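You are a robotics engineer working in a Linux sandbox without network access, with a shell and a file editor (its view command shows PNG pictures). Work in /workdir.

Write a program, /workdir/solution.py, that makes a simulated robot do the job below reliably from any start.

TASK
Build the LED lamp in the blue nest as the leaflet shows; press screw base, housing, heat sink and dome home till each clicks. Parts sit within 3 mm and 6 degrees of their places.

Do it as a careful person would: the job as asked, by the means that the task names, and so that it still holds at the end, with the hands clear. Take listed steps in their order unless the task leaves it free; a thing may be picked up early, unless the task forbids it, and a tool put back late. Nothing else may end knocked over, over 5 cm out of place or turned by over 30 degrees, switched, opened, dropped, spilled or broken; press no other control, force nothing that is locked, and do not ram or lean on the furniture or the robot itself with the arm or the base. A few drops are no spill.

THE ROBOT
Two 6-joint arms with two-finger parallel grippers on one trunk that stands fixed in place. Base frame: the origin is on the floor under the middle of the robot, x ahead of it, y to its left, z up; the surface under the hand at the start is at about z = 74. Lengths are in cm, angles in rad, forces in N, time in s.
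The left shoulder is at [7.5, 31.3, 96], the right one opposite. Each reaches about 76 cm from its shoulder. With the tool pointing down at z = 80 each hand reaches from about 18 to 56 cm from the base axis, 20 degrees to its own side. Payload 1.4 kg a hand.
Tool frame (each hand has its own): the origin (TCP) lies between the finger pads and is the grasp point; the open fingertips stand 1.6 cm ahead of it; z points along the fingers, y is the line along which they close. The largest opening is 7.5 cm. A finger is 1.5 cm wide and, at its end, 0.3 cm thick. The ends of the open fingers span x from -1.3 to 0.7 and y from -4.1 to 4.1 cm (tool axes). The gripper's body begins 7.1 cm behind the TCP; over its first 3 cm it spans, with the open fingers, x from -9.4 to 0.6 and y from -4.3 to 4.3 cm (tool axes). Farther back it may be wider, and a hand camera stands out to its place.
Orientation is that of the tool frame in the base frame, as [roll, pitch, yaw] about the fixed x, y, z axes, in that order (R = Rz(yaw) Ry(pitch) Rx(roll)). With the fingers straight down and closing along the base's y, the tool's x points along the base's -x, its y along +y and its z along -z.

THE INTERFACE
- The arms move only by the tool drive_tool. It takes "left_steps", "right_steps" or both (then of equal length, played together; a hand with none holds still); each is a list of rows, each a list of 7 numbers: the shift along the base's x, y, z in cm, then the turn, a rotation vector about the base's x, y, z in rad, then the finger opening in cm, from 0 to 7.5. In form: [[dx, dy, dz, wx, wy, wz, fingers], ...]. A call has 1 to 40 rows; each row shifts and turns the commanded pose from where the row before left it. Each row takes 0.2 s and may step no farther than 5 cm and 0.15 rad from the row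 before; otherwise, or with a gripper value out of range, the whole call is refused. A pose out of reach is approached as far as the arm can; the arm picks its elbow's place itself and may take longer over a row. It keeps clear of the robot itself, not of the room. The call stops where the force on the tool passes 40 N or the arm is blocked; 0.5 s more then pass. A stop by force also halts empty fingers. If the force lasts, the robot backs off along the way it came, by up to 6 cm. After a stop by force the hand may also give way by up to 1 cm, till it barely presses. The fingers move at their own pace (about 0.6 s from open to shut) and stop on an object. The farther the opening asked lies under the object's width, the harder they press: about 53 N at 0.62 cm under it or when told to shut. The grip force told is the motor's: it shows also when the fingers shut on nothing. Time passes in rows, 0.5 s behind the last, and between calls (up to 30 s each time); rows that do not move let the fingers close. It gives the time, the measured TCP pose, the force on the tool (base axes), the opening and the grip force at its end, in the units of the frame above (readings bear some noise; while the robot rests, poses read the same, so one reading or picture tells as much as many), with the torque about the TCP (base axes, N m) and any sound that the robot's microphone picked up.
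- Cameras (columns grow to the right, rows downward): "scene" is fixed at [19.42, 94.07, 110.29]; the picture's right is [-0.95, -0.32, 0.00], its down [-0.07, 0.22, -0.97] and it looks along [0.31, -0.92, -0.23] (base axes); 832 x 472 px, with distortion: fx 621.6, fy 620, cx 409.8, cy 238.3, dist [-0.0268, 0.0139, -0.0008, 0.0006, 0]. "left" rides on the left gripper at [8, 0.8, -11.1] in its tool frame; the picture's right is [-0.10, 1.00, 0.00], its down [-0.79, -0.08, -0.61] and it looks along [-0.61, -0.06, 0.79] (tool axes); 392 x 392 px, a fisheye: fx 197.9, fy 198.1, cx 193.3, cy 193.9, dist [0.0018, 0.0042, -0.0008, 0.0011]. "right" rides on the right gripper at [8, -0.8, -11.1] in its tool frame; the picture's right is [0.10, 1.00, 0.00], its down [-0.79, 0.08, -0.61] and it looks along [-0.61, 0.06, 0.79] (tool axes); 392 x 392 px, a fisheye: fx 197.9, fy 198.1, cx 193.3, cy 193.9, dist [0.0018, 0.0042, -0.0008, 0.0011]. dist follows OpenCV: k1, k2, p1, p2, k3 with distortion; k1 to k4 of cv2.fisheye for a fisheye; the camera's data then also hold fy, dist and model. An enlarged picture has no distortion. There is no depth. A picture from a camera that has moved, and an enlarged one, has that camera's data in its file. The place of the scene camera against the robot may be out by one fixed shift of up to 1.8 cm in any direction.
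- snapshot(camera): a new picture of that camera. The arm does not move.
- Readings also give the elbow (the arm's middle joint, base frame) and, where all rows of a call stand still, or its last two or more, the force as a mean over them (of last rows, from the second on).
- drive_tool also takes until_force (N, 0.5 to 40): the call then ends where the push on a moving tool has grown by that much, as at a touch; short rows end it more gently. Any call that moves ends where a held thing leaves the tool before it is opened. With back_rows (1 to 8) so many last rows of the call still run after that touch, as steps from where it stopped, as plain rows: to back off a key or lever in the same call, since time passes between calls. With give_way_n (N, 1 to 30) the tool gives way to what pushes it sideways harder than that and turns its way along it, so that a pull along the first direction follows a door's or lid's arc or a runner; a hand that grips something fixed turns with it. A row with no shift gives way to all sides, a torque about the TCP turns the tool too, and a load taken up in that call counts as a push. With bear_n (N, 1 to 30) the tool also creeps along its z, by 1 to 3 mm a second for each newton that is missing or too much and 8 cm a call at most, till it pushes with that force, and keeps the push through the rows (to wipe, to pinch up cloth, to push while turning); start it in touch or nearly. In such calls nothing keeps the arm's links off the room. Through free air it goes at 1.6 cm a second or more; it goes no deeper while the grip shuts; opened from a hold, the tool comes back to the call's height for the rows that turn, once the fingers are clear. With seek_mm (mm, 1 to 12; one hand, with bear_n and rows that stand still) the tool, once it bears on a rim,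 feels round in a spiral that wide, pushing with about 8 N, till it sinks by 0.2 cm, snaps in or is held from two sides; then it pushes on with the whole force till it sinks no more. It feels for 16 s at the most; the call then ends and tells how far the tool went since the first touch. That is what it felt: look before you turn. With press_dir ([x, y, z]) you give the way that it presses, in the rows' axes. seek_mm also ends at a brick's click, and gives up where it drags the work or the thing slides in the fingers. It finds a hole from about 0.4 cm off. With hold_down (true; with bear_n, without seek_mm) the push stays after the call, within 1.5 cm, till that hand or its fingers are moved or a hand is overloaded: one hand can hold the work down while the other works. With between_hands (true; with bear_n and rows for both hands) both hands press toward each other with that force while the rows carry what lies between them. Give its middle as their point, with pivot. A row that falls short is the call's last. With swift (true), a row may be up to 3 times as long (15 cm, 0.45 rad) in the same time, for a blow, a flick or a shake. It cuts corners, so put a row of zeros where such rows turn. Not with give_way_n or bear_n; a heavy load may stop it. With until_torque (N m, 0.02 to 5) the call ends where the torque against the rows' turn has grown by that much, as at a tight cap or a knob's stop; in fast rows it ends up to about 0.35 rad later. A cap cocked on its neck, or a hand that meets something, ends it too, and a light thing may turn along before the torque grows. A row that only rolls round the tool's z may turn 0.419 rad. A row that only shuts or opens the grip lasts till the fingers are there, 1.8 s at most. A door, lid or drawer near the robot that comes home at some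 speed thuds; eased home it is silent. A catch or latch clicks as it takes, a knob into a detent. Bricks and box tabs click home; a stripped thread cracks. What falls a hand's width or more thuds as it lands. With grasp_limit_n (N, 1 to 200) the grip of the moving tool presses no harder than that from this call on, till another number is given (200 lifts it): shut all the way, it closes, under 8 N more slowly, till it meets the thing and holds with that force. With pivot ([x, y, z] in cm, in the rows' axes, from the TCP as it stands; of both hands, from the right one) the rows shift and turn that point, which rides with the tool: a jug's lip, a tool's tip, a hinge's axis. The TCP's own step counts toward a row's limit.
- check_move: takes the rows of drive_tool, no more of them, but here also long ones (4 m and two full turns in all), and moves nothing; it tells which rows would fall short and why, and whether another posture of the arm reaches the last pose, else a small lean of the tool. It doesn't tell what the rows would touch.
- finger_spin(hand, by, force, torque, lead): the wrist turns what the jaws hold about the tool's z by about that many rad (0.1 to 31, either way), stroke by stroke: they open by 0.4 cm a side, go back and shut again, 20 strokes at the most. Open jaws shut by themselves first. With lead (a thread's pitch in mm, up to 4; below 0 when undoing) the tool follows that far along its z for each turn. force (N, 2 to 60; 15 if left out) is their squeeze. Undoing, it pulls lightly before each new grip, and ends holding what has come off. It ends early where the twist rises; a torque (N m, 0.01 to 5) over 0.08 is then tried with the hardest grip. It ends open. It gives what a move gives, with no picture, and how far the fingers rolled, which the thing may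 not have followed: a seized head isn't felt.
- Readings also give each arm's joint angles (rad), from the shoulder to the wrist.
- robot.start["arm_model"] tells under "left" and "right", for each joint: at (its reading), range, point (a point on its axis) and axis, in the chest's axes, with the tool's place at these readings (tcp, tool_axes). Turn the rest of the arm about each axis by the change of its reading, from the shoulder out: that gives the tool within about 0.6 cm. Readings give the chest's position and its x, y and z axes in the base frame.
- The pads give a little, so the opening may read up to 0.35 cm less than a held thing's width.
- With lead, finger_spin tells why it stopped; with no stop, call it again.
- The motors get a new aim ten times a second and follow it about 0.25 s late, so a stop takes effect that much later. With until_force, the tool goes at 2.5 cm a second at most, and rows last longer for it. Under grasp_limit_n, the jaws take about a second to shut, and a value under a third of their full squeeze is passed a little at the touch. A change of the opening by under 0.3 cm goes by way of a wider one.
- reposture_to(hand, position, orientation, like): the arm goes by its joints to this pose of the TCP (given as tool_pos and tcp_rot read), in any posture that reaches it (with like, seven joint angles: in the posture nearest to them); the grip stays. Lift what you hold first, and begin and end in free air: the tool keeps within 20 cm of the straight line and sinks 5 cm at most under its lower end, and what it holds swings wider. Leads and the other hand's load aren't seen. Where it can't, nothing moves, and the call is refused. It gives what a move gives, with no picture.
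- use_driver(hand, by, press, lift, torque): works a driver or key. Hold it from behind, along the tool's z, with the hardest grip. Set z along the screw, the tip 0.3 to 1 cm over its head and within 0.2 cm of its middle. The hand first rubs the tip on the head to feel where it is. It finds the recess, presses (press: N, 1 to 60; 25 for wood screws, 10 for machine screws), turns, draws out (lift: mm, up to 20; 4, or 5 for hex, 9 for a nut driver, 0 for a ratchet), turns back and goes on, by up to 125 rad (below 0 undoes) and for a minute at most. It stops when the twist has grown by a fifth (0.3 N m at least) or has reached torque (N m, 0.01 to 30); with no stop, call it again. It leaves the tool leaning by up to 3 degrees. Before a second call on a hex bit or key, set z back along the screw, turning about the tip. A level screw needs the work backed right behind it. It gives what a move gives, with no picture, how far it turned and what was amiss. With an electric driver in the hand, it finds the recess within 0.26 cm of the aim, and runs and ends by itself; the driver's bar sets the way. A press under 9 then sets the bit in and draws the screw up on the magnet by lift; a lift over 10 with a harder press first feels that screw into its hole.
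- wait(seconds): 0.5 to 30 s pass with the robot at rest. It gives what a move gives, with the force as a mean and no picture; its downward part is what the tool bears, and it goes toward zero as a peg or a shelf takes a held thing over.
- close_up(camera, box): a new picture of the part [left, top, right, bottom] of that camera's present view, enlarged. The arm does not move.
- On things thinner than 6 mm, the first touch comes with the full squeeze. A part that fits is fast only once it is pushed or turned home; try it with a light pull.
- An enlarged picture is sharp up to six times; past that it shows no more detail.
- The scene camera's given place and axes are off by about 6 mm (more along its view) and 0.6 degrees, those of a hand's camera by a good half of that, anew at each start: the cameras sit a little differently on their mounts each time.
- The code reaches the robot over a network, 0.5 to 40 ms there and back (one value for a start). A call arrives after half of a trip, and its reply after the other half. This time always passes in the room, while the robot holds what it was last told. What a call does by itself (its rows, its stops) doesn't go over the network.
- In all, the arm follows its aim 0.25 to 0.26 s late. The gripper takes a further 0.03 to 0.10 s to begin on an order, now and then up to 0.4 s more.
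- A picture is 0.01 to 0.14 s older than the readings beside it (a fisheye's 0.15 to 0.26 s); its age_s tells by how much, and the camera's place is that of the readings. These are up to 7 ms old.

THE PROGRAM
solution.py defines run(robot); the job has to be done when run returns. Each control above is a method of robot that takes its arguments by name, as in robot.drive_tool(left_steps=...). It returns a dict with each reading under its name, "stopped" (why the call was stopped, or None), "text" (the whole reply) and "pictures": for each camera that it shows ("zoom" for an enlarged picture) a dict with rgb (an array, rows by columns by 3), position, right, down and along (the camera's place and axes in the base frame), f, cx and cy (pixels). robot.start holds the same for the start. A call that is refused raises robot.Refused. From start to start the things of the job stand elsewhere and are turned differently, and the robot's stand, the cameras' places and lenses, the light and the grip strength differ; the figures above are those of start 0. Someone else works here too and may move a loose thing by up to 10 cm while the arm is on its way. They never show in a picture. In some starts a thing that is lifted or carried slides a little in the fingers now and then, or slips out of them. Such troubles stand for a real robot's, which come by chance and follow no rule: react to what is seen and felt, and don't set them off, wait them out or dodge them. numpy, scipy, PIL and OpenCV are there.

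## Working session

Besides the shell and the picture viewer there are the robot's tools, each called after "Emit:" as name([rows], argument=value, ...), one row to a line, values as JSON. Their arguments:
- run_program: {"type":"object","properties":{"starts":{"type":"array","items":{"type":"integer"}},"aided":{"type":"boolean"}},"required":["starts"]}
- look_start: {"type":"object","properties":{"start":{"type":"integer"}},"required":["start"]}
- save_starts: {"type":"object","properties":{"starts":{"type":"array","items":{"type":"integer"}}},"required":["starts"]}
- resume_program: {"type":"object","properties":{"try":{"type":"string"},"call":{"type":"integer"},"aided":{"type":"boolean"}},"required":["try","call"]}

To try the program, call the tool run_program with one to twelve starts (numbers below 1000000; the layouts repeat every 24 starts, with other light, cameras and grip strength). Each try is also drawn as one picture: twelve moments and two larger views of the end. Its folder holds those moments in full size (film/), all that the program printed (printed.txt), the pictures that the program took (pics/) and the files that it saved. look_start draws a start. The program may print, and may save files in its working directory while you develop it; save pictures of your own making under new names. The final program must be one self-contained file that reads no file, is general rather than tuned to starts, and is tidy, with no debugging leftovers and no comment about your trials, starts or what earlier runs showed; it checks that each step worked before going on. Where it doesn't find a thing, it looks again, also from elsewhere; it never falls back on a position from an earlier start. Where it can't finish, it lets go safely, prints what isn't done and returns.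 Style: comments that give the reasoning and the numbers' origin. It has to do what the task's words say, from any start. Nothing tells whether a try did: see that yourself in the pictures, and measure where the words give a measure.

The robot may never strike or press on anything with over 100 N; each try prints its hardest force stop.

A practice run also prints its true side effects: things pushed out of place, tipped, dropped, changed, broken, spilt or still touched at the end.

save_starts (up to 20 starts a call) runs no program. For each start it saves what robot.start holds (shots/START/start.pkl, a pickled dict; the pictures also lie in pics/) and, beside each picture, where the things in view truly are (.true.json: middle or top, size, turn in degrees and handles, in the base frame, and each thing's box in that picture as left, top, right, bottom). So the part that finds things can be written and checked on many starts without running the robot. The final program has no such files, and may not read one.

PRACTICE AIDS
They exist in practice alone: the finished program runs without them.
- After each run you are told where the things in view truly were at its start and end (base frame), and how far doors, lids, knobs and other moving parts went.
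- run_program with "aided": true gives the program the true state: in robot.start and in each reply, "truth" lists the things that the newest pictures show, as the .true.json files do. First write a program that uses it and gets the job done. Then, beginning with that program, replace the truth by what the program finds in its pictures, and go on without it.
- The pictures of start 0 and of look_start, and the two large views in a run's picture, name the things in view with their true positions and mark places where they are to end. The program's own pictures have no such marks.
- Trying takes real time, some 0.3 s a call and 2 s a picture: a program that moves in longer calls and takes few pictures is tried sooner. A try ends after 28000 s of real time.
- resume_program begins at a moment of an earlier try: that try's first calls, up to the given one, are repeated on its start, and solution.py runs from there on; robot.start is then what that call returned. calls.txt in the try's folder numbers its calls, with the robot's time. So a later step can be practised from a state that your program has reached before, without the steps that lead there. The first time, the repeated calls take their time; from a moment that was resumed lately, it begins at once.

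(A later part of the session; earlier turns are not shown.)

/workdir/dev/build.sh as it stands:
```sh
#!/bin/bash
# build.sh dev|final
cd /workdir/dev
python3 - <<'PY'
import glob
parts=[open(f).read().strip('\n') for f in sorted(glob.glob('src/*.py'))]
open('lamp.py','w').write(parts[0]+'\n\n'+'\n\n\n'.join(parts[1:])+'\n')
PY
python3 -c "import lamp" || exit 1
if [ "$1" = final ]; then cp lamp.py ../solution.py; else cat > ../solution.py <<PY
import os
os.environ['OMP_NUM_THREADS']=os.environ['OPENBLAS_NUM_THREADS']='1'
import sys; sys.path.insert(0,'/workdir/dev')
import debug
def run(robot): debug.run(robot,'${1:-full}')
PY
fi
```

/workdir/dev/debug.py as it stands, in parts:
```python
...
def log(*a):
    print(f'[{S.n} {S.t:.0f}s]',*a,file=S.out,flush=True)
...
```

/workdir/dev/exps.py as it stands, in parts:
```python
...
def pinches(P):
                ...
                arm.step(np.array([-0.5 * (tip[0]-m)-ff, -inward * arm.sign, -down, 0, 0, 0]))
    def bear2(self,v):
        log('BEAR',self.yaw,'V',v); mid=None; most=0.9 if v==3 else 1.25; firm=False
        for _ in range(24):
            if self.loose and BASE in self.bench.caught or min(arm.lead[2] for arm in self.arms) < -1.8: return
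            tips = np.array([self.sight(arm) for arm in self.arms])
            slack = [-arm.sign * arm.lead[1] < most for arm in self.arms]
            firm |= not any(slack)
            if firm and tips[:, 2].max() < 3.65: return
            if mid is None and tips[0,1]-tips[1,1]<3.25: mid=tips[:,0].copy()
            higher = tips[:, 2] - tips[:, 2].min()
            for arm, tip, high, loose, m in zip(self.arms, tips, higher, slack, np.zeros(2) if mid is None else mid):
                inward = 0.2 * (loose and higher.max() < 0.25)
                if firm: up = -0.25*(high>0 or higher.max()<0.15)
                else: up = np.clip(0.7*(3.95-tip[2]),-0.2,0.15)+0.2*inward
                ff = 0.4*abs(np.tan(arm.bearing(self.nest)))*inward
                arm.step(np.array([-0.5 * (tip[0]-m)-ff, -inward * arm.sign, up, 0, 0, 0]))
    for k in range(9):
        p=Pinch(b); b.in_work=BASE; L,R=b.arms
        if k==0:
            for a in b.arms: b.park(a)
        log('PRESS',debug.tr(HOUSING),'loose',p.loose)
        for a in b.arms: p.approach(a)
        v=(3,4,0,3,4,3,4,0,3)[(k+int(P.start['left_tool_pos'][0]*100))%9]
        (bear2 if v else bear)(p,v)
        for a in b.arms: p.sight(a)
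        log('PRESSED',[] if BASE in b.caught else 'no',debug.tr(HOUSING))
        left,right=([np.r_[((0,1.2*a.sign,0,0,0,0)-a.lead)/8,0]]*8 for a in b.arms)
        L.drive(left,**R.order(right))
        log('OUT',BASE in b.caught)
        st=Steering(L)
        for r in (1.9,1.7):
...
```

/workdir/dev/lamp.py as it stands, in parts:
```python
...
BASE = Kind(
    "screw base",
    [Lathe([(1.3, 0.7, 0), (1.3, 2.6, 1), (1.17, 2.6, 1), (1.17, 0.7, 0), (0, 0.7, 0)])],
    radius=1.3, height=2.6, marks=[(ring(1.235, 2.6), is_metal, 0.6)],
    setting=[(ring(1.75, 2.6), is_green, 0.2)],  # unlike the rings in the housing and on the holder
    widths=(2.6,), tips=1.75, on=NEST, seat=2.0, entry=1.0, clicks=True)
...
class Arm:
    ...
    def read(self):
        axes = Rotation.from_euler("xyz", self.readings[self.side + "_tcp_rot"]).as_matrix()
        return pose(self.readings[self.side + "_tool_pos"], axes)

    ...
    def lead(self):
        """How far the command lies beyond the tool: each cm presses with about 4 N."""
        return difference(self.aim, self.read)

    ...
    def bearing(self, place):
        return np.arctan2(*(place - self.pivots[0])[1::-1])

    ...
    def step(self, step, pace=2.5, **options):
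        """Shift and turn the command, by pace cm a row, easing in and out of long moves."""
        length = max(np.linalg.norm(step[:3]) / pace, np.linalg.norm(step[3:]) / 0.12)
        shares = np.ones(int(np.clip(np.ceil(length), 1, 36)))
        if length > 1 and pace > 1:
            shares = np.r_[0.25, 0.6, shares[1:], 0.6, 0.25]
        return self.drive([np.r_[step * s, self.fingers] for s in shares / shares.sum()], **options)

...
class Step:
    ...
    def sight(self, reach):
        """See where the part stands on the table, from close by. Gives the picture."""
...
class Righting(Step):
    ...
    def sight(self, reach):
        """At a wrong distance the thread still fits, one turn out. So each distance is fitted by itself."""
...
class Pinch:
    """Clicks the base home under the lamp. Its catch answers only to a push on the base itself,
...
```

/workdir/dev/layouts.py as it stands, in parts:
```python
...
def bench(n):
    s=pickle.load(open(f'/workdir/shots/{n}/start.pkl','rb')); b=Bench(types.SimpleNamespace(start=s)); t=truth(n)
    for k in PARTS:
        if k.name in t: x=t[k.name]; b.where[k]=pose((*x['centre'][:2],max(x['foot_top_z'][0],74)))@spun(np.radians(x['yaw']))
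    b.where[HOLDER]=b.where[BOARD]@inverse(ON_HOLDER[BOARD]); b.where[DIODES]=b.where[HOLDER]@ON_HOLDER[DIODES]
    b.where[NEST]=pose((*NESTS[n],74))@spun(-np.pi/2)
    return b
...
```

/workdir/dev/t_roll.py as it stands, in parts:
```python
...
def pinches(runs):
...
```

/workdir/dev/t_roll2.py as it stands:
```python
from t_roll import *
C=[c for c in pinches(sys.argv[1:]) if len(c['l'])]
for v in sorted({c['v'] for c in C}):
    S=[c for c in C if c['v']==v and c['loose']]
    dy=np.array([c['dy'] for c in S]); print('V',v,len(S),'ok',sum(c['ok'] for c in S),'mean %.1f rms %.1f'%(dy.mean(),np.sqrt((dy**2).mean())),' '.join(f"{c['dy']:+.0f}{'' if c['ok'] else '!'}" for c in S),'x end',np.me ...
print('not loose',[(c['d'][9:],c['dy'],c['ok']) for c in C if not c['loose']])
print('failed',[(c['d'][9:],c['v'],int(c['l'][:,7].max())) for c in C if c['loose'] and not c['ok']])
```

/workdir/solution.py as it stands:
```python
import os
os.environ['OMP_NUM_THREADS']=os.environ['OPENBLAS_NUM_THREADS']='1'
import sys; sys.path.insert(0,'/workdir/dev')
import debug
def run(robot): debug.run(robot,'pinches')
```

Emit:
run_program(starts=[216,217,218,220,221,225,226,227,37,65,62,69], aided=true)

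```text
start 216: the program ran to its end; ended at 721 s after 875 calls; force stops 0; side effects: none; picture: runs/067_start216/film.png
truly, at the start (base frame, cm): driver sleeve middle [56.1, 6.1, 76.2], turned -142.0 degrees; driver board middle [52.2, 27.2, 77.7], turned -110.0 degrees; diode board middle [53.9, 32.1, 76.3], turned -110.0 degrees; screw base middle [32.2, 14.1, 75.3], turned 134.0 degrees; lamp housing middle [46.1, 13.4, 76.1], turned 85.0 degrees; heat sink middle [37.6, -4.6, 75.0], turned -111.0 degrees; diffuser dome middle [44.8, -16.3, 75.9], turned -89.0 degrees; parts holder middle [52.2, 27.2, 75.0], turned -110.0 degrees
truly, at the end (base frame, cm): driver sleeve middle [56.1, 6.1, 76.2], turned -142.0 degrees; driver board middle [52.2, 27.2, 77.7], turned -110.0 degrees; diode board middle [53.9, 32.1, 76.3], turned -110.0 degrees; screw base middle [51.0, 5.0, 77.3], turned 146.0 degrees; lamp housing middle [51.0, 5.0, 79.9], turned 91.0 degrees; heat sink middle [37.6, -4.6, 75.0], turned -111.0 degrees; diffuser dome middle [44.8, -16.3, 75.9], turned -89.0 degrees; parts holder middle [52.2, 27.2, 75.0], turned -110.0 degrees; leaflet middle [75.1, 10.3, 87.3], turned -105.0 degrees
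real 967s cpu 54s done 2

start 217: the program ran to its end; ended at 759 s after 936 calls; force stops 0; side effects: none; picture: runs/067_start217/film.png
truly, at the start (base frame, cm): driver sleeve middle [33.8, -28.3, 76.2], turned -19.0 degrees; driver board middle [48.8, 15.6, 77.7], turned -103.0 degrees; diode board middle [49.9, 20.7, 76.3], turned -103.0 degrees; screw base middle [26.4, 16.2, 75.3], turned 82.0 degrees; lamp housing middle [47.0, -25.2, 76.1], turned 115.0 degrees; heat sink middle [33.7, 2.6, 75.0], turned -5.0 degrees; diffuser dome middle [26.7, -9.1, 75.9], turned -170.0 degrees; parts holder middle [48.8, 15.6, 75.0], turned -103.0 degrees; leaflet middle [69.2, -6.5, 87.3], turned -98.0 degrees
truly, at the end (base frame, cm): driver sleeve middle [33.8, -28.3, 76.2], turned -19.0 degrees; driver board middle [48.8, 15.6, 77.7], turned -103.0 degrees; diode board middle [49.9, 20.7, 76.3], turned -103.0 degrees; screw base middle [46.0, -5.0, 77.4], turned 112.0 degrees; lamp housing middle [46.0, -5.0, 80.0], turned 146.0 degrees; heat sink middle [33.7, 2.6, 75.0], turned -5.0 degrees; diffuser dome middle [26.7, -9.1, 75.9], turned -170.0 degrees; parts holder middle [48.8, 15.6, 75.0], turned -103.0 degrees; leaflet middle [69.2, -6.5, 87.3], turned -98.0 degrees
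real 1018s cpu 57s done 2

start 218: the program ran to its end; ended at 756 s after 919 calls; force stops 0; side effects: none; picture: runs/067_start218/film.png
truly, at the start (base frame, cm): driver sleeve middle [58.6, 6.5, 76.2], turned 54.0 degrees; driver board middle [49.7, 23.1, 77.7], turned -98.0 degrees; diode board middle [50.4, 28.2, 76.3], turned -98.0 degrees; screw base middle [40.1, -7.2, 75.3], turned 163.0 degrees; lamp housing middle [46.1, -15.8, 76.1], turned 50.0 degrees; heat sink middle [31.4, -3.4, 75.0], turned 56.0 degrees; diffuser dome middle [37.8, 8.3, 75.9], turned -123.0 degrees; parts holder middle [49.7, 23.1, 75.0], turned -98.0 degrees
truly, at the end (base frame, cm): driver sleeve middle [58.6, 6.5, 76.2], turned 54.0 degrees; driver board middle [49.7, 23.1, 77.7], turned -98.0 degrees; diode board middle [50.4, 28.2, 76.3], turned -98.0 degrees; screw base middle [46.0, 0.0, 77.4], turned 165.0 degrees; lamp housing middle [46.0, 0.0, 80.0], turned 55.0 degrees; heat sink middle [31.4, -3.4, 75.0], turned 56.0 degrees; diffuser dome middle [37.8, 8.3, 75.9], turned -123.0 degrees; parts holder middle [49.7, 23.1, 75.0], turned -98.0 degrees; leaflet middle [77.6, -2.5, 87.3], turned -87.0 degrees
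Trouble: the lamp housing is not where it was seen.
real 1002s cpu 58s done 2

start 220: the program ran to its end; ended at 851 s after 1090 calls; force stops 0; side effects: none; picture: runs/067_start220/film.png
truly, at the start (base frame, cm): driver sleeve middle [52.2, -5.6, 76.2], turned -127.0 degrees; driver board middle [45.6, 32.3, 77.7], turned -101.0 degrees; diode board middle [46.6, 37.4, 76.3], turned -101.0 degrees; screw base middle [64.2, 6.4, 75.3], turned -175.0 degrees; lamp housing middle [40.6, 12.1, 76.1], turned 91.0 degrees; heat sink middle [38.6, -13.6, 75.0], turned 59.0 degrees; diffuser dome middle [57.7, 6.1, 75.9], turned 18.0 degrees; parts holder middle [45.6, 32.3, 75.0], turned -101.0 degrees
truly, at the end (base frame, cm): driver sleeve middle [52.2, -5.6, 76.2], turned -127.0 degrees; driver board middle [45.6, 32.3, 77.7], turned -101.0 degrees; diode board middle [46.6, 37.4, 76.3], turned -101.0 degrees; screw base middle [51.0, 10.0, 77.4], turned -179.0 degrees; lamp housing middle [51.0, 10.0, 80.0], turned 92.0 degrees; heat sink middle [38.6, -13.6, 75.0], turned 59.0 degrees; diffuser dome middle [57.7, 6.1, 75.9], turned 18.0 degrees; parts holder middle [45.6, 32.3, 75.0], turned -101.0 degrees; leaflet middle [79.6, 7.1, 87.3], turned -88.0 degrees
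real 1159s cpu 65s done 2

start 221: the program ran to its end; ended at 697 s after 846 calls; force stops 0; side effects: none; picture: runs/067_start221/film.png
truly, at the start (base frame, cm): driver sleeve middle [57.8, 4.6, 76.2], turned 119.0 degrees; driver board middle [49.2, 25.3, 77.7], turned -99.0 degrees; diode board middle [50.1, 30.4, 76.3], turned -99.0 degrees; screw base middle [31.0, 2.5, 75.3], turned 7.0 degrees; lamp housing middle [46.6, -9.8, 76.1], turned 3.0 degrees; heat sink middle [30.4, -8.6, 75.0], turned 0.0 degrees; diffuser dome middle [34.4, 9.5, 75.9], turned 63.0 degrees; parts holder middle [49.2, 25.3, 75.0], turned -99.0 degrees
truly, at the end (base frame, cm): driver sleeve middle [57.8, 4.6, 76.2], turned 119.0 degrees; driver board middle [49.2, 25.3, 77.7], turned -99.0 degrees; diode board middle [50.1, 30.4, 76.3], turned -99.0 degrees; screw base middle [46.0, 5.0, 77.3], turned 13.0 degrees; lamp housing middle [46.0, 5.0, 79.9], turned 9.0 degrees; heat sink middle [30.4, -8.6, 75.0], turned 0.0 degrees; diffuser dome middle [34.4, 9.5, 75.9], turned 63.0 degrees; parts holder middle [49.2, 25.3, 75.0], turned -99.0 degrees; leaflet middle [76.1, -0.6, 87.3], turned -106.0 degrees
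real 936s cpu 51s done 2

start 225: the program ran to its end; ended at 831 s after 1061 calls; force stops 0; side effects: none; picture: runs/067_start225/film.png
truly, at the start (base frame, cm): driver sleeve middle [39.5, -11.9, 76.2], turned 34.0 degrees; driver board middle [40.2, 6.4, 77.7], turned -107.0 degrees; diode board middle [41.8, 11.4, 76.3], turned -107.0 degrees; screw base middle [32.1, -10.9, 75.3], turned 55.0 degrees; lamp housing middle [56.1, 9.2, 76.1], turned -43.0 degrees; heat sink middle [49.9, -20.7, 75.0], turned -103.0 degrees; diffuser dome middle [51.2, -38.0, 75.9], turned 152.0 degrees; parts holder middle [40.2, 6.4, 75.0], turned -107.0 degrees
truly, at the end (base frame, cm): driver sleeve middle [39.5, -11.9, 76.2], turned 34.0 degrees; driver board middle [40.2, 6.4, 77.7], turned -107.0 degrees; diode board middle [41.8, 11.4, 76.3], turned -107.0 degrees; screw base middle [51.0, -5.0, 77.3], turned 47.0 degrees; lamp housing middle [51.0, -5.0, 79.9], turned -59.0 degrees; heat sink middle [49.9, -20.7, 75.0], turned -103.0 degrees; diffuser dome middle [51.2, -38.0, 75.9], turned 152.0 degrees; parts holder middle [40.2, 6.4, 75.0], turned -107.0 degrees; leaflet middle [79.8, 4.7, 87.3], turned -91.0 degrees
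real 1129s cpu 63s done 2

start 226: the program ran to its end; ended at 718 s after 864 calls; force stops 0; side effects: none; picture: runs/067_start226/film.png
truly, at the start (base frame, cm): driver sleeve middle [45.5, -9.9, 76.2], turned 47.0 degrees; driver board middle [43.7, 21.7, 77.7], turned -119.0 degrees; diode board middle [46.2, 26.3, 76.3], turned -119.0 degrees; screw base middle [63.1, 7.5, 75.3], turned -155.0 degrees; lamp housing middle [63.2, -1.8, 76.1], turned 23.0 degrees; heat sink middle [34.4, -18.7, 75.0], turned -59.0 degrees; diffuser dome middle [44.3, -17.4, 75.9], turned 97.0 degrees; parts holder middle [43.7, 21.7, 75.0], turned -119.0 degrees
truly, at the end (base frame, cm): driver sleeve middle [45.5, -9.9, 76.2], turned 47.0 degrees; driver board middle [43.7, 21.7, 77.7], turned -119.0 degrees; diode board middle [46.2, 26.3, 76.3], turned -119.0 degrees; screw base middle [51.0, 0.0, 77.3], turned -163.0 degrees; lamp housing middle [51.0, 0.0, 79.9], turned 35.0 degrees; heat sink middle [34.4, -18.7, 75.0], turned -59.0 degrees; diffuser dome middle [51.7, -14.4, 75.9], turned 99.0 degrees; parts holder middle [43.7, 21.7, 75.0], turned -119.0 degrees; leaflet middle [82.0, -6.6, 87.3], turned -85.0 degrees
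real 949s cpu 53s done 2

start 227: the program ran to its end; ended at 777 s after 955 calls; force stops 0; side effects: none; picture: runs/067_start227/film.png
truly, at the start (base frame, cm): driver sleeve middle [53.2, -33.8, 76.2], turned -72.0 degrees; driver board middle [35.1, 15.6, 77.7], turned -57.0 degrees; diode board middle [32.2, 19.9, 76.3], turned -57.0 degrees; screw base middle [31.0, -16.3, 75.3], turned -35.0 degrees; lamp housing middle [54.1, -25.9, 76.1], turned 111.0 degrees; heat sink middle [53.2, 6.9, 75.0], turned 127.0 degrees; diffuser dome middle [54.8, -11.8, 75.9], turned -88.0 degrees; parts holder middle [35.1, 15.6, 75.0], turned -57.0 degrees
truly, at the end (base frame, cm): driver sleeve middle [53.2, -33.8, 76.2], turned -72.0 degrees; driver board middle [35.1, 15.6, 77.7], turned -57.0 degrees; diode board middle [32.2, 19.9, 76.3], turned -57.0 degrees; screw base middle [46.0, -5.0, 77.4], turned -41.0 degrees; lamp housing middle [46.0, -5.0, 80.0], turned 150.0 degrees; heat sink middle [53.2, 6.9, 75.0], turned 127.0 degrees; diffuser dome middle [54.8, -11.8, 75.9], turned -88.0 degrees; parts holder middle [35.1, 15.6, 75.0], turned -57.0 degrees; leaflet middle [75.9, -3.2, 87.3], turned -92.0 degrees
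real 1041s cpu 60s done 2

start 37: the program ran to its end; ended at 808 s after 992 calls; force stops 0; side effects: none; picture: runs/067_start37/film.png
truly, at the start (base frame, cm): driver sleeve middle [55.9, -19.0, 76.2], turned -31.0 degrees; driver board middle [52.3, 16.9, 77.7], turned -78.0 degrees; diode board middle [51.3, 22.0, 76.3], turned -78.0 degrees; screw base middle [65.5, -6.4, 75.3], turned -95.0 degrees; lamp housing middle [53.7, -11.8, 76.1], turned 98.0 degrees; heat sink middle [53.0, -30.3, 75.0], turned -56.0 degrees; diffuser dome middle [44.3, -19.3, 75.9], turned -3.0 degrees; parts holder middle [52.3, 16.9, 75.0], turned -78.0 degrees
truly, at the end (base frame, cm): driver sleeve middle [55.9, -19.0, 76.2], turned -31.0 degrees; driver board middle [52.3, 16.9, 77.7], turned -78.0 degrees; diode board middle [51.3, 22.0, 76.3], turned -78.0 degrees; screw base middle [51.0, 0.0, 77.4], turned -41.0 degrees; lamp housing middle [51.0, 0.0, 80.0], turned 121.0 degrees; heat sink middle [53.0, -30.3, 75.0], turned -56.0 degrees; diffuser dome middle [44.3, -19.3, 75.9], turned -3.0 degrees; parts holder middle [52.3, 16.9, 75.0], turned -78.0 degrees; leaflet middle [81.6, 1.3, 87.3], turned -99.0 degrees
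real 1072s cpu 67s done 2

start 65: the program ran to its end; ended at 828 s after 1054 calls; force stops 0; side effects: none; picture: runs/067_start65/film.png
truly, at the start (base frame, cm): driver sleeve middle [29.1, -1.5, 76.2], turned 59.0 degrees; driver board middle [57.0, 20.8, 77.7], turned -67.0 degrees; diode board middle [55.0, 25.6, 76.3], turned -67.0 degrees; screw base middle [40.1, 7.3, 75.3], turned -107.0 degrees; lamp housing middle [59.8, 3.6, 76.1], turned 151.0 degrees; heat sink middle [43.8, -23.2, 75.0], turned -69.0 degrees; diffuser dome middle [51.1, -13.4, 75.9], turned 51.0 degrees
truly, at the end (base frame, cm): driver sleeve middle [29.1, -1.5, 76.2], turned 59.0 degrees; driver board middle [57.0, 20.8, 77.7], turned -67.0 degrees; diode board middle [55.0, 25.6, 76.3], turned -67.0 degrees; screw base middle [51.0, 0.0, 77.4], turned -98.0 degrees; lamp housing middle [51.0, 0.0, 80.0], turned 178.0 degrees; heat sink middle [43.8, -23.2, 75.0], turned -69.0 degrees; diffuser dome middle [51.1, -13.4, 75.9], turned 51.0 degrees; parts holder middle [57.0, 20.8, 75.0], turned -67.0 degrees; leaflet middle [80.2, 2.4, 87.3], turned -74.0 degrees
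real 1131s cpu 62s done 2

start 62: the program ran to its end; ended at 725 s after 892 calls; force stops 0; side effects: none; picture: runs/067_start62/film.png
truly, at the start (base frame, cm): driver sleeve middle [50.6, -13.6, 76.2], turned -40.0 degrees; driver board middle [42.4, 29.1, 77.7], turned -110.0 degrees; diode board middle [44.1, 34.0, 76.3], turned -110.0 degrees; screw base middle [54.8, 18.9, 75.3], turned -86.0 degrees; lamp housing middle [64.5, -14.7, 76.1], turned -73.0 degrees; heat sink middle [32.5, 2.1, 75.0], turned -137.0 degrees; diffuser dome middle [53.8, 0.2, 75.9], turned 76.0 degrees; parts holder middle [42.4, 29.1, 75.0], turned -110.0 degrees
truly, at the end (base frame, cm): driver sleeve middle [50.6, -13.6, 76.2], turned -40.0 degrees; driver board middle [42.4, 29.1, 77.7], turned -110.0 degrees; diode board middle [44.1, 34.0, 76.3], turned -110.0 degrees; screw base middle [46.0, 10.0, 77.3], turned -101.0 degrees; lamp housing middle [46.0, 10.0, 79.9], turned -43.0 degrees; heat sink middle [32.5, 2.1, 75.0], turned -137.0 degrees; diffuser dome middle [53.8, 0.2, 75.9], turned 76.0 degrees; parts holder middle [42.4, 29.1, 75.0], turned -110.0 degrees; leaflet middle [74.8, 17.8, 87.3], turned -103.0 degrees
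real 971s cpu 55s done 2

start 69: the program ran to its end; ended at 739 s after 869 calls; force stops 0; side effects: none; picture: runs/067_start69/film.png
truly, at the start (base frame, cm): driver sleeve middle [41.2, 0.1, 76.2], turned 124.0 degrees; driver board middle [53.7, 24.7, 77.7], turned -103.0 degrees; diode board middle [54.8, 29.7, 76.3], turned -103.0 degrees; screw base middle [35.8, 34.7, 75.3], turned 54.0 degrees; lamp housing middle [43.0, 11.8, 76.1], turned 83.0 degrees; heat sink middle [59.3, -13.1, 75.0], turned -160.0 degrees; diffuser dome middle [61.0, 6.6, 75.9], turned 177.0 degrees; parts holder middle [53.7, 24.7, 75.0], turned -103.0 degrees
truly, at the end (base frame, cm): driver sleeve middle [41.2, 0.1, 76.2], turned 124.0 degrees; driver board middle [53.7, 24.7, 77.7], turned -103.0 degrees; diode board middle [54.8, 29.7, 76.3], turned -103.0 degrees; screw base middle [51.0, 5.0, 77.4], turned 31.0 degrees; lamp housing middle [51.0, 5.0, 80.0], turned 96.0 degrees; heat sink middle [59.3, -13.1, 75.0], turned -160.0 degrees; diffuser dome middle [61.0, 6.6, 75.9], turned 177.0 degrees; parts holder middle [53.7, 24.7, 75.0], turned -103.0 degrees; leaflet middle [81.5, -1.7, 87.3], turned -108.0 degrees
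real 964s cpu 52s done 2
```

```bash
cd /workdir/dev; python3 t_roll2.py 067; cat > seq.sh <<'E'
cd /workdir/runs; for r in $1_start*; do echo -n "${r#$1_start}: "; awk '/\] PRESS /{p=1} p' $r/log.txt | grep -oE "heard: [a-z, ]+|\] PRESS |PRESSED (no|\[\])|V [0-9]|PUSHED.*" | sed -E 's/heard: //; s/\] PRESS /|/; s/PRESSED no/N/; s/PRESSED \[\]/Y/; s/V //; s/PUSHED (-?[0-9].[0-9]).* (T|F).*/\2/; s/snap/s/; s/pop/p/' | tr -d '\n'; echo; done
E
bash seq.sh 067; grep -h "OUT" ../runs/067*/log.txt | awk '{print $NF}' | sort | uniq -c
```

```text
V 0 24 ok 18 mean -1.4 rms 2.5 -4 -3 -2! -3 -3! -5! +1 -1 +0 -1 -6 -1 +0 -1 -2! +0! -4 -1 +0 -1! -2 +0 +4 +1 x end [ 0.10  0.07] tilt 1.1
V 3 48 ok 45 mean -0.3 rms 3.0 +8 +1 +1 +1 +3 +0 +6 -1 -4 +0! -2 -2 +0! -2 +2 +0 -2 -1 +0 +0 -3 -2 -6! -7 +2 -4 +0 -1 +3 +7 +0 -3 +3 +1 -2 +5 -1 +0 +1 -1 -1 -5 -3 -1 -1 -4 +1 -1 x end [-0.03 -0.03] tilt 2.1
V 4 35 ok 34 mean -0.3 rms 2.2 -1 +1 -1 +0 +1 +0 -1 -1 -2 +0 +2 +2! -6 +1 -1 -2 -2 +0 +0 -1 +4 -1 +0 +5 -6 +1 -1 +0 -1 +3 -1 +2 -1 -1 -1 x end [-0.03 -0.02] tilt 1.8
not loose [('225', -2.0, True)]
failed [('217', '0', 5), ('218', '3', 0), ('218', '0', 1), ('218', '0', 1), ('220', '3', 0), ('220', '4', 8), ('225', '3', 10), ('227', '0', 0), ('227', '0', 0), ('62', '0', 1)]
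216: |3sYpT|4sYpT|3sYpT|4sYpT|0sYT|3sYpT|3sYpT|4sYpT|0sYpT
217: |3sYpT|3sYpT|4sYpT|0NT|3sYpT|4sYpT|3sYpT|4sYpT|0sYpT
218: |3sYT|3NpT|4sYpT|0NT|3sYpT|4sYpT|3sYpT|4sYpT|0NT
220: |0sYT|3NpT|3sYpT|4sYpT|0sYpT|3sYpT|4sYpT|3sYpT|4NT
221: |4sYpT|0sYpT|3sYpT|3sYpT|4sYpT|0sYpT|3sYpT|4sYpT|3sYpT
225: |4sYpT|0sYpT|3sYpT|3sYpT|4sYpT|0sYpT|3NT|4sYpT|3sYpT
226: |3sYpT|4sYpT|0sYpT|3sYpT|3sYpT|4sYpT|0sYpT|3sYpT|4sYpT
227: |4sYpT|0NT|3sYpT|3sYpT|4sYpT|0NT|3sYpT|4sYpT|3sYpT
37: |3sYpT|3sYpT|4sYpT|0sYpT|3sYpT|4sYpT|3sYpT|4sYpT|0sYpT
62: |4sYpT|0sYpT|3sYpT|3sYpT|4sYpT|0NT|3sYpT|4sYpT|3sYpT
65: |3sYpT|4sYpT|0sYpT|3sYpT|4sYpT|3sYpT|4sYpT|0sYpT|3sYpT
69: |4sYpT|0sYpT|3sYpT|4sYpT|3sYpT|4sYpT|0sYpT|3sYpT|3sYpT
     10 False
     98 True
```

```bash
cd /workdir/dev; cat > t_roll3.py <<'E'
from t_roll import *
def show(c,n=9,a=None):
    print(c['d'],'V',c['v'],c['ok'],c['dy'],len(c['l']))
    M=np.c_[c['l'][:,:6]*100,c['r'][:,:6]*100,c['l'][:,6:]].round().astype(int)
    for r in (M[-n:] if a is None else M[a:a+n]): print(*r[:3],'/',*r[3:6],'|',*r[6:9],'/',*r[9:12],'| y',r[12],'t',r[13])
E
python3 - <<'E'
from t_roll3 import *
C=list(pinches(['067']))
for c in C:
    if c['v']!='0' and c['l'][:,7].max()>=8: show(c,10,0)
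for c in C:
    if c['v']!='0' and abs(c['dy'])>=7: show(c,7)
for v in '034': print(v,np.bincount([int(c['l'][:,7].max()) for c in C if c['v']==v]))
E
```

```text
067_start220 V 4 False 2.0 25
8 168 390 / 28 22 -1 | -6 -169 396 / 33 3 60 | y 0 t 0
2 168 384 / 29 16 14 | 5 -164 412 / 24 7 46 | y 0 t 0
-2 168 389 / 33 19 16 | 6 -164 413 / 25 2 35 | y 0 t 0
-1 162 391 / 31 9 20 | 6 -162 415 / 21 11 23 | y 0 t 0
0 148 400 / 24 3 15 | 9 -162 414 / 14 29 15 | y 0 t 1
-5 148 397 / 26 -13 18 | 14 -162 412 / 5 46 8 | y 2 t 0
-2 147 394 / 22 -30 23 | 19 -161 411 / -11 63 -3 | y 3 t 1
-2 146 395 / 19 -47 24 | 20 -161 406 / -24 76 -5 | y 3 t 1
-1 146 394 / 14 -64 29 | 20 -162 398 / -36 95 1 | y 3 t 2
1 145 395 / 11 -79 32 | 11 -161 364 / -41 113 29 | y 3 t 4
067_start225 V 3 False -6.0 15
5 167 391 / 6 -19 -4 | -9 -168 393 / -37 4 -33 | y -2 t 10
-5 150 394 / 7 -25 0 | -12 -155 393 / -33 9 -26 | y -7 t 0
-6 147 393 / 4 -36 6 | -12 -154 391 / -38 26 -22 | y -6 t 0
-5 147 393 / -2 -54 11 | -11 -154 388 / -42 43 -10 | y -6 t 1
-4 147 393 / -9 -72 17 | -11 -154 385 / -47 61 0 | y -7 t 1
-3 146 387 / -17 -90 24 | -20 -154 364 / -41 81 30 | y -8 t 2
-4 145 387 / -17 -89 29 | -20 -153 361 / -44 98 47 | y -7 t 2
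-4 146 387 / -17 -89 34 | -19 -153 362 / -41 98 60 | y -7 t 2
-4 147 386 / -19 -90 36 | -18 -152 368 / -39 99 71 | y -7 t 0
-7 149 381 / -13 -94 23 | -17 -152 369 / -38 98 69 | y -6 t 1
067_start227 V 3 True 7.0 18
12 173 409 / 16 -1 37 | 0 -160 403 / 11 -7 -16 | y 0 t 0
14 171 412 / 11 -8 26 | 1 -149 404 / 4 1 -19 | y 1 t 1
9 161 413 / 9 -14 17 | 8 -147 403 / -4 18 -20 | y 3 t 1
12 160 412 / 6 -31 11 | 12 -146 402 / -15 35 -22 | y 4 t 1
12 158 411 / -5 -48 8 | 19 -146 396 / -33 48 -22 | y 6 t 1
11 156 406 / -9 -64 4 | 8 -147 363 / -37 69 8 | y 6 t 1
10 156 405 / -6 -63 -2 | 5 -147 364 / -35 69 25 | y 5 t 0
9 156 405 / 0 -62 -10 | 5 -147 363 / -39 69 38 | y 5 t 0
9 155 403 / 3 -62 -14 | 3 -149 367 / -38 71 51 | y 5 t 1
9 155 401 / 6 -62 -18 | -6 -150 367 / -27 75 63 | y 3 t 2
067_start216 V 3 True 8.0 12
-13 147 381 / 7 -77 59 | 1 -164 391 / -24 60 -15 | y 6 t 1
-13 146 381 / 5 -95 72 | 3 -163 389 / -34 78 -8 | y 7 t 1
-14 146 381 / 7 -95 81 | 5 -165 370 / -45 94 8 | y 8 t 3
-14 145 382 / 8 -94 57 | 5 -163 366 / -45 94 -6 | y 8 t 3
-14 145 382 / 10 -94 32 | 4 -163 366 / -48 94 -6 | y 8 t 3
-13 145 381 / 11 -93 8 | 4 -163 364 / -49 94 -5 | y 8 t 3
-15 151 369 / 12 -98 -4 | 0 -158 364 / -49 90 -5 | y 8 t 0
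067_start225 V 3 True -7.0 15
20 157 395 / -9 -94 4 | -17 -144 376 / -37 95 58 | y -6 t 0
21 157 393 / -12 -93 -19 | -17 -144 376 / -35 95 57 | y -6 t 1
21 157 385 / -14 -94 -37 | -17 -144 376 / -34 95 58 | y -6 t 1
22 157 384 / -18 -94 -58 | -16 -144 380 / -32 95 32 | y -6 t 3
27 157 364 / -26 -92 -64 | -16 -143 379 / -31 94 9 | y -7 t 3
28 157 364 / -33 -92 -64 | -15 -143 378 / -30 94 -11 | y -7 t 3
27 155 364 / -39 -91 -87 | -16 -148 365 / -30 98 -27 | y -7 t 0
067_start227 V 3 True 7.0 18
6 156 378 / 8 -81 8 | -11 -147 380 / -19 90 85 | y 6 t 3
11 156 363 / 1 -97 41 | -9 -144 402 / -18 102 80 | y 7 t 6
12 156 363 / 3 -97 41 | -4 -143 407 / -17 102 53 | y 7 t 8
12 156 363 / 3 -97 41 | -2 -143 407 / -16 105 27 | y 7 t 8
12 156 363 / 4 -97 41 | -2 -144 394 / -14 102 19 | y 7 t 5
12 156 363 / 5 -97 41 | -2 -146 371 / -14 106 15 | y 7 t 1
14 154 363 / 3 -96 17 | -1 -149 360 / -15 107 -2 | y 7 t 0
0 [  4  16   3   0   0   1]
3 [  5  19   8   9   3   1   1   0   1   0   1]
4 [  1  22   5   4   2   0   1   0   1]
```

```bash
cd /workdir/dev; python3 - <<'E'
s=open('exps.py').read()
a=s.index("    def bear2(self,v):"); b=s.index("    for k in range(9):\n        p=Pinch(b)")
s=s[:a]+'''    def bear2(self,v):
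        log('BEAR',self.yaw,'V',v); firm=False; middle=np.zeros(2); touched=False
        for _ in range(24):
            if self.loose and BASE in self.bench.caught or min(arm.lead[2] for arm in self.arms) < -1.8: return
            tips = np.array([self.sight(arm) for arm in self.arms])
            slack = [-arm.sign * arm.lead[1] < 1.1 for arm in self.arms]
            firm |= not any(slack)
            if firm and tips[:, 2].max() < 3.65: return
            if not touched and tips[0,1]-tips[1,1]<3.25: touched, middle = True, tips[:,0]
            higher = tips[:, 2] - tips[:, 2].min()
            uneven = touched and higher.max() > 0.2
            for arm, tip, high, loose, m in zip(self.arms, tips, higher, slack, middle):
                inward = 0.2 * (loose and (touched or higher.max() < 0.2))
                if uneven or firm: up = -0.25*(high>0 or not uneven)
                else:
                    up = np.clip(0.7*(3.95-tip[2]),-0.2,0.15)+0.2*inward
                    if touched: up=min(up,0.25-arm.lead[2])
                ff = (0.6 if v==5 else 0.9)*abs(np.tan(arm.bearing(self.nest)))*inward*(1 if touched else 0.5)
                arm.step(np.array([-0.5 * (tip[0]-m)-ff, -inward * arm.sign, up, 0, 0, 0]))
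'''+s[b:].replace("(3,4,0,3,4,3,4,0,3)","(5,6,5,6,5,6,5,6,6)")
open('exps.py','w').write(s)
E
./build.sh pinches
```

```text
(no output)
```

Emit:
run_program(starts=[216,217,218,220,221,225,226,227,37,65,62,69], aided=true)

```text
start 216: the program ran to its end; ended at 753 s after 940 calls; force stops 0; side effects: none; picture: runs/068_start216/film.png
truly, at the start (base frame, cm): driver sleeve middle [56.1, 6.1, 76.2], turned -142.0 degrees; driver board middle [52.2, 27.2, 77.7], turned -110.0 degrees; diode board middle [53.9, 32.1, 76.3], turned -110.0 degrees; screw base middle [32.2, 14.1, 75.3], turned 134.0 degrees; lamp housing middle [46.1, 13.4, 76.1], turned 85.0 degrees; heat sink middle [37.6, -4.6, 75.0], turned -111.0 degrees; diffuser dome middle [44.8, -16.3, 75.9], turned -89.0 degrees; parts holder middle [52.2, 27.2, 75.0], turned -110.0 degrees
truly, at the end (base frame, cm): driver sleeve middle [56.1, 6.1, 76.2], turned -142.0 degrees; driver board middle [52.2, 27.2, 77.7], turned -110.0 degrees; diode board middle [53.9, 32.1, 76.3], turned -110.0 degrees; screw base middle [51.0, 4.9, 77.3], turned 149.0 degrees; lamp housing middle [51.0, 4.9, 79.9], turned 93.0 degrees; heat sink middle [37.6, -4.6, 75.0], turned -111.0 degrees; diffuser dome middle [44.8, -16.3, 75.9], turned -89.0 degrees; parts holder middle [52.2, 27.2, 75.0], turned -110.0 degrees; leaflet middle [75.1, 10.3, 87.3], turned -105.0 degrees
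real 1010s cpu 52s done 2

start 217: the program ran to its end; ended at 740 s after 913 calls; force stops 0; side effects: none; picture: runs/068_start217/film.png
truly, at the start (base frame, cm): driver sleeve middle [33.8, -28.3, 76.2], turned -19.0 degrees; driver board middle [48.8, 15.6, 77.7], turned -103.0 degrees; diode board middle [49.9, 20.7, 76.3], turned -103.0 degrees; screw base middle [26.4, 16.2, 75.3], turned 82.0 degrees; lamp housing middle [47.0, -25.2, 76.1], turned 115.0 degrees; heat sink middle [33.7, 2.6, 75.0], turned -5.0 degrees; diffuser dome middle [26.7, -9.1, 75.9], turned -170.0 degrees; parts holder middle [48.8, 15.6, 75.0], turned -103.0 degrees; leaflet middle [69.2, -6.5, 87.3], turned -98.0 degrees
truly, at the end (base frame, cm): driver sleeve middle [33.8, -28.3, 76.2], turned -19.0 degrees; driver board middle [48.8, 15.6, 77.7], turned -103.0 degrees; diode board middle [49.9, 20.7, 76.3], turned -103.0 degrees; screw base middle [46.0, -5.0, 77.4], turned 110.0 degrees; lamp housing middle [46.0, -5.0, 80.0], turned 145.0 degrees; heat sink middle [33.7, 2.6, 75.0], turned -5.0 degrees; diffuser dome middle [26.7, -9.1, 75.9], turned -170.0 degrees; parts holder middle [48.8, 15.6, 75.0], turned -103.0 degrees; leaflet middle [69.2, -6.5, 87.3], turned -98.0 degrees
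real 985s cpu 50s done 2

start 218: the program ran to its end; ended at 736 s after 920 calls; force stops 0; side effects: none; picture: runs/068_start218/film.png
truly, at the start (base frame, cm): driver sleeve middle [58.6, 6.5, 76.2], turned 54.0 degrees; driver board middle [49.7, 23.1, 77.7], turned -98.0 degrees; diode board middle [50.4, 28.2, 76.3], turned -98.0 degrees; screw base middle [40.1, -7.2, 75.3], turned 163.0 degrees; lamp housing middle [46.1, -15.8, 76.1], turned 50.0 degrees; heat sink middle [31.4, -3.4, 75.0], turned 56.0 degrees; diffuser dome middle [37.8, 8.3, 75.9], turned -123.0 degrees; parts holder middle [49.7, 23.1, 75.0], turned -98.0 degrees
truly, at the end (base frame, cm): driver sleeve middle [58.6, 6.5, 76.2], turned 54.0 degrees; driver board middle [49.7, 23.1, 77.7], turned -98.0 degrees; diode board middle [50.4, 28.2, 76.3], turned -98.0 degrees; screw base middle [46.0, -0.1, 77.3], turned 164.0 degrees; lamp housing middle [46.0, -0.1, 79.9], turned 63.0 degrees; heat sink middle [31.4, -3.4, 75.0], turned 56.0 degrees; diffuser dome middle [37.8, 8.3, 75.9], turned -123.0 degrees; parts holder middle [49.7, 23.1, 75.0], turned -98.0 degrees; leaflet middle [77.6, -2.5, 87.3], turned -87.0 degrees
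real 1011s cpu 49s done 2

start 220: the program ran to its end; ended at 721 s after 870 calls; force stops 0; side effects: none; picture: runs/068_start220/film.png
truly, at the start (base frame, cm): driver sleeve middle [52.2, -5.6, 76.2], turned -127.0 degrees; driver board middle [45.6, 32.3, 77.7], turned -101.0 degrees; diode board middle [46.6, 37.4, 76.3], turned -101.0 degrees; screw base middle [64.2, 6.4, 75.3], turned -175.0 degrees; lamp housing middle [40.6, 12.1, 76.1], turned 91.0 degrees; heat sink middle [38.6, -13.6, 75.0], turned 59.0 degrees; diffuser dome middle [57.7, 6.1, 75.9], turned 18.0 degrees; parts holder middle [45.6, 32.3, 75.0], turned -101.0 degrees
truly, at the end (base frame, cm): driver sleeve middle [52.2, -5.6, 76.2], turned -127.0 degrees; driver board middle [45.6, 32.3, 77.7], turned -101.0 degrees; diode board middle [46.6, 37.4, 76.3], turned -101.0 degrees; screw base middle [51.0, 10.0, 77.3], turned -180.0 degrees; lamp housing middle [51.0, 10.0, 79.9], turned 91.0 degrees; heat sink middle [38.6, -13.6, 75.0], turned 59.0 degrees; diffuser dome middle [57.7, 6.1, 75.9], turned 18.0 degrees; parts holder middle [45.6, 32.3, 75.0], turned -101.0 degrees; leaflet middle [79.6, 7.1, 87.3], turned -88.0 degrees
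real 984s cpu 48s done 2

start 221: the program ran to its end; ended at 693 s after 859 calls; force stops 0; side effects: none; picture: runs/068_start221/film.png
truly, at the start (base frame, cm): driver sleeve middle [57.8, 4.6, 76.2], turned 119.0 degrees; driver board middle [49.2, 25.3, 77.7], turned -99.0 degrees; diode board middle [50.1, 30.4, 76.3], turned -99.0 degrees; screw base middle [31.0, 2.5, 75.3], turned 7.0 degrees; lamp housing middle [46.6, -9.8, 76.1], turned 3.0 degrees; heat sink middle [30.4, -8.6, 75.0], turned 0.0 degrees; diffuser dome middle [34.4, 9.5, 75.9], turned 63.0 degrees; parts holder middle [49.2, 25.3, 75.0], turned -99.0 degrees
truly, at the end (base frame, cm): driver sleeve middle [57.8, 4.6, 76.2], turned 119.0 degrees; driver board middle [49.2, 25.3, 77.7], turned -99.0 degrees; diode board middle [50.1, 30.4, 76.3], turned -99.0 degrees; screw base middle [46.0, 5.0, 77.4], turned 15.0 degrees; lamp housing middle [46.0, 5.0, 80.0], turned 11.0 degrees; heat sink middle [30.4, -8.6, 75.0], turned 0.0 degrees; diffuser dome middle [34.4, 9.5, 75.9], turned 63.0 degrees; parts holder middle [49.2, 25.3, 75.0], turned -99.0 degrees; leaflet middle [76.1, -0.6, 87.3], turned -106.0 degrees
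real 935s cpu 46s done 2

start 225: the program ran to its end; ended at 822 s after 1054 calls; force stops 0; side effects: none; picture: runs/068_start225/film.png
truly, at the start (base frame, cm): driver sleeve middle [39.5, -11.9, 76.2], turned 34.0 degrees; driver board middle [40.2, 6.4, 77.7], turned -107.0 degrees; diode board middle [41.8, 11.4, 76.3], turned -107.0 degrees; screw base middle [32.1, -10.9, 75.3], turned 55.0 degrees; lamp housing middle [56.1, 9.2, 76.1], turned -43.0 degrees; heat sink middle [49.9, -20.7, 75.0], turned -103.0 degrees; diffuser dome middle [51.2, -38.0, 75.9], turned 152.0 degrees; parts holder middle [40.2, 6.4, 75.0], turned -107.0 degrees
truly, at the end (base frame, cm): driver sleeve middle [39.5, -11.9, 76.2], turned 34.0 degrees; driver board middle [40.2, 6.4, 77.7], turned -107.0 degrees; diode board middle [41.8, 11.4, 76.3], turned -107.0 degrees; screw base middle [51.0, -5.0, 77.4], turned 51.0 degrees; lamp housing middle [51.0, -5.0, 80.0], turned -47.0 degrees; heat sink middle [49.9, -20.7, 75.0], turned -103.0 degrees; diffuser dome middle [51.2, -38.0, 75.9], turned 152.0 degrees; parts holder middle [40.2, 6.4, 75.0], turned -107.0 degrees; leaflet middle [79.8, 4.7, 87.3], turned -91.0 degrees
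real 1140s cpu 58s done 2

start 226: the program ran to its end; ended at 806 s after 1053 calls; force stops 0; side effects: none; picture: runs/068_start226/film.png
truly, at the start (base frame, cm): driver sleeve middle [45.5, -9.9, 76.2], turned 47.0 degrees; driver board middle [43.7, 21.7, 77.7], turned -119.0 degrees; diode board middle [46.2, 26.3, 76.3], turned -119.0 degrees; screw base middle [63.1, 7.5, 75.3], turned -155.0 degrees; lamp housing middle [63.2, -1.8, 76.1], turned 23.0 degrees; heat sink middle [34.4, -18.7, 75.0], turned -59.0 degrees; diffuser dome middle [44.3, -17.4, 75.9], turned 97.0 degrees; parts holder middle [43.7, 21.7, 75.0], turned -119.0 degrees
truly, at the end (base frame, cm): driver sleeve middle [45.5, -9.9, 76.2], turned 47.0 degrees; driver board middle [43.7, 21.7, 77.7], turned -119.0 degrees; diode board middle [46.2, 26.3, 76.3], turned -119.0 degrees; screw base middle [51.0, 0.0, 77.4], turned -163.0 degrees; lamp housing middle [51.0, 0.0, 80.0], turned 36.0 degrees; heat sink middle [34.4, -18.7, 75.0], turned -59.0 degrees; diffuser dome middle [44.3, -17.4, 75.9], turned 97.0 degrees; parts holder middle [43.7, 21.7, 75.0], turned -119.0 degrees; leaflet middle [82.0, -6.6, 87.3], turned -85.0 degrees
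real 1112s cpu 58s done 2

start 227: the program ran to its end; ended at 746 s after 908 calls; force stops 0; side effects: none; picture: runs/068_start227/film.png
truly, at the start (base frame, cm): driver sleeve middle [53.2, -33.8, 76.2], turned -72.0 degrees; driver board middle [35.1, 15.6, 77.7], turned -57.0 degrees; diode board middle [32.2, 19.9, 76.3], turned -57.0 degrees; screw base middle [31.0, -16.3, 75.3], turned -35.0 degrees; lamp housing middle [54.1, -25.9, 76.1], turned 111.0 degrees; heat sink middle [53.2, 6.9, 75.0], turned 127.0 degrees; diffuser dome middle [54.8, -11.8, 75.9], turned -88.0 degrees; parts holder middle [35.1, 15.6, 75.0], turned -57.0 degrees
truly, at the end (base frame, cm): driver sleeve middle [53.2, -33.8, 76.2], turned -72.0 degrees; driver board middle [35.1, 15.6, 77.7], turned -57.0 degrees; diode board middle [32.2, 19.9, 76.3], turned -57.0 degrees; screw base middle [46.0, -5.0, 77.4], turned -39.0 degrees; lamp housing middle [46.0, -5.0, 80.0], turned 152.0 degrees; heat sink middle [53.2, 6.9, 75.0], turned 127.0 degrees; diffuser dome middle [54.8, -11.8, 75.9], turned -88.0 degrees; parts holder middle [35.1, 15.6, 75.0], turned -57.0 degrees; leaflet middle [75.9, -3.2, 87.3], turned -92.0 degrees
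real 977s cpu 50s done 2

start 37: the program ran to its end; ended at 753 s after 900 calls; force stops 0; side effects: none; picture: runs/068_start37/film.png
truly, at the start (base frame, cm): driver sleeve middle [55.9, -19.0, 76.2], turned -31.0 degrees; driver board middle [52.3, 16.9, 77.7], turned -78.0 degrees; diode board middle [51.3, 22.0, 76.3], turned -78.0 degrees; screw base middle [65.5, -6.4, 75.3], turned -95.0 degrees; lamp housing middle [53.7, -11.8, 76.1], turned 98.0 degrees; heat sink middle [53.0, -30.3, 75.0], turned -56.0 degrees; diffuser dome middle [44.3, -19.3, 75.9], turned -3.0 degrees; parts holder middle [52.3, 16.9, 75.0], turned -78.0 degrees
truly, at the end (base frame, cm): driver sleeve middle [55.9, -19.0, 76.2], turned -31.0 degrees; driver board middle [52.3, 16.9, 77.7], turned -78.0 degrees; diode board middle [51.3, 22.0, 76.3], turned -78.0 degrees; screw base middle [51.0, -0.1, 77.3], turned -39.0 degrees; lamp housing middle [51.0, -0.1, 79.9], turned 124.0 degrees; heat sink middle [53.0, -30.3, 75.0], turned -56.0 degrees; diffuser dome middle [44.3, -19.3, 75.9], turned -3.0 degrees; parts holder middle [52.3, 16.9, 75.0], turned -78.0 degrees; leaflet middle [81.6, 1.3, 87.3], turned -99.0 degrees
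real 996s cpu 56s done 2

start 65: the program ran to its end; ended at 713 s after 900 calls; force stops 0; side effects: none; picture: runs/068_start65/film.png
truly, at the start (base frame, cm): driver sleeve middle [29.1, -1.5, 76.2], turned 59.0 degrees; driver board middle [57.0, 20.8, 77.7], turned -67.0 degrees; diode board middle [55.0, 25.6, 76.3], turned -67.0 degrees; screw base middle [40.1, 7.3, 75.3], turned -107.0 degrees; lamp housing middle [59.8, 3.6, 76.1], turned 151.0 degrees; heat sink middle [43.8, -23.2, 75.0], turned -69.0 degrees; diffuser dome middle [51.1, -13.4, 75.9], turned 51.0 degrees
truly, at the end (base frame, cm): driver sleeve middle [29.1, -1.5, 76.2], turned 59.0 degrees; driver board middle [57.0, 20.8, 77.7], turned -67.0 degrees; diode board middle [55.0, 25.6, 76.3], turned -67.0 degrees; screw base middle [51.0, -0.1, 77.4], turned -108.0 degrees; lamp housing middle [51.0, -0.1, 80.0], turned 143.0 degrees; heat sink middle [43.8, -23.2, 75.0], turned -69.0 degrees; diffuser dome middle [51.1, -13.4, 75.9], turned 51.0 degrees; parts holder middle [57.0, 20.8, 75.0], turned -67.0 degrees; leaflet middle [80.2, 2.4, 87.3], turned -74.0 degrees
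real 975s cpu 48s done 2

start 62: the program ran to its end; ended at 742 s after 920 calls; force stops 0; side effects: none; picture: runs/068_start62/film.png
truly, at the start (base frame, cm): driver sleeve middle [50.6, -13.6, 76.2], turned -40.0 degrees; driver board middle [42.4, 29.1, 77.7], turned -110.0 degrees; diode board middle [44.1, 34.0, 76.3], turned -110.0 degrees; screw base middle [54.8, 18.9, 75.3], turned -86.0 degrees; lamp housing middle [64.5, -14.7, 76.1], turned -73.0 degrees; heat sink middle [32.5, 2.1, 75.0], turned -137.0 degrees; diffuser dome middle [53.8, 0.2, 75.9], turned 76.0 degrees; parts holder middle [42.4, 29.1, 75.0], turned -110.0 degrees
truly, at the end (base frame, cm): driver sleeve middle [50.6, -13.6, 76.2], turned -40.0 degrees; driver board middle [42.4, 29.1, 77.7], turned -110.0 degrees; diode board middle [44.1, 34.0, 76.3], turned -110.0 degrees; screw base middle [46.0, 10.0, 77.3], turned -99.0 degrees; lamp housing middle [46.0, 10.0, 79.9], turned -42.0 degrees; heat sink middle [32.5, 2.1, 75.0], turned -137.0 degrees; diffuser dome middle [53.8, 0.2, 75.9], turned 76.0 degrees; parts holder middle [42.4, 29.1, 75.0], turned -110.0 degrees; leaflet middle [74.8, 17.8, 87.3], turned -103.0 degrees
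real 1021s cpu 50s done 2

start 69: the program ran to its end; ended at 735 s after 877 calls; force stops 0; side effects: none; picture: runs/068_start69/film.png
truly, at the start (base frame, cm): driver sleeve middle [41.2, 0.1, 76.2], turned 124.0 degrees; driver board middle [53.7, 24.7, 77.7], turned -103.0 degrees; diode board middle [54.8, 29.7, 76.3], turned -103.0 degrees; screw base middle [35.8, 34.7, 75.3], turned 54.0 degrees; lamp housing middle [43.0, 11.8, 76.1], turned 83.0 degrees; heat sink middle [59.3, -13.1, 75.0], turned -160.0 degrees; diffuser dome middle [61.0, 6.6, 75.9], turned 177.0 degrees; parts holder middle [53.7, 24.7, 75.0], turned -103.0 degrees
truly, at the end (base frame, cm): driver sleeve middle [41.2, 0.1, 76.2], turned 124.0 degrees; driver board middle [53.7, 24.7, 77.7], turned -103.0 degrees; diode board middle [54.8, 29.7, 76.3], turned -103.0 degrees; screw base middle [51.0, 5.0, 77.4], turned 8.0 degrees; lamp housing middle [51.0, 5.0, 80.0], turned 69.0 degrees; heat sink middle [59.3, -13.1, 75.0], turned -160.0 degrees; diffuser dome middle [61.0, 6.6, 75.9], turned 177.0 degrees; parts holder middle [53.7, 24.7, 75.0], turned -103.0 degrees; leaflet middle [81.5, -1.7, 87.3], turned -108.0 degrees
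real 996s cpu 47s done 2
```

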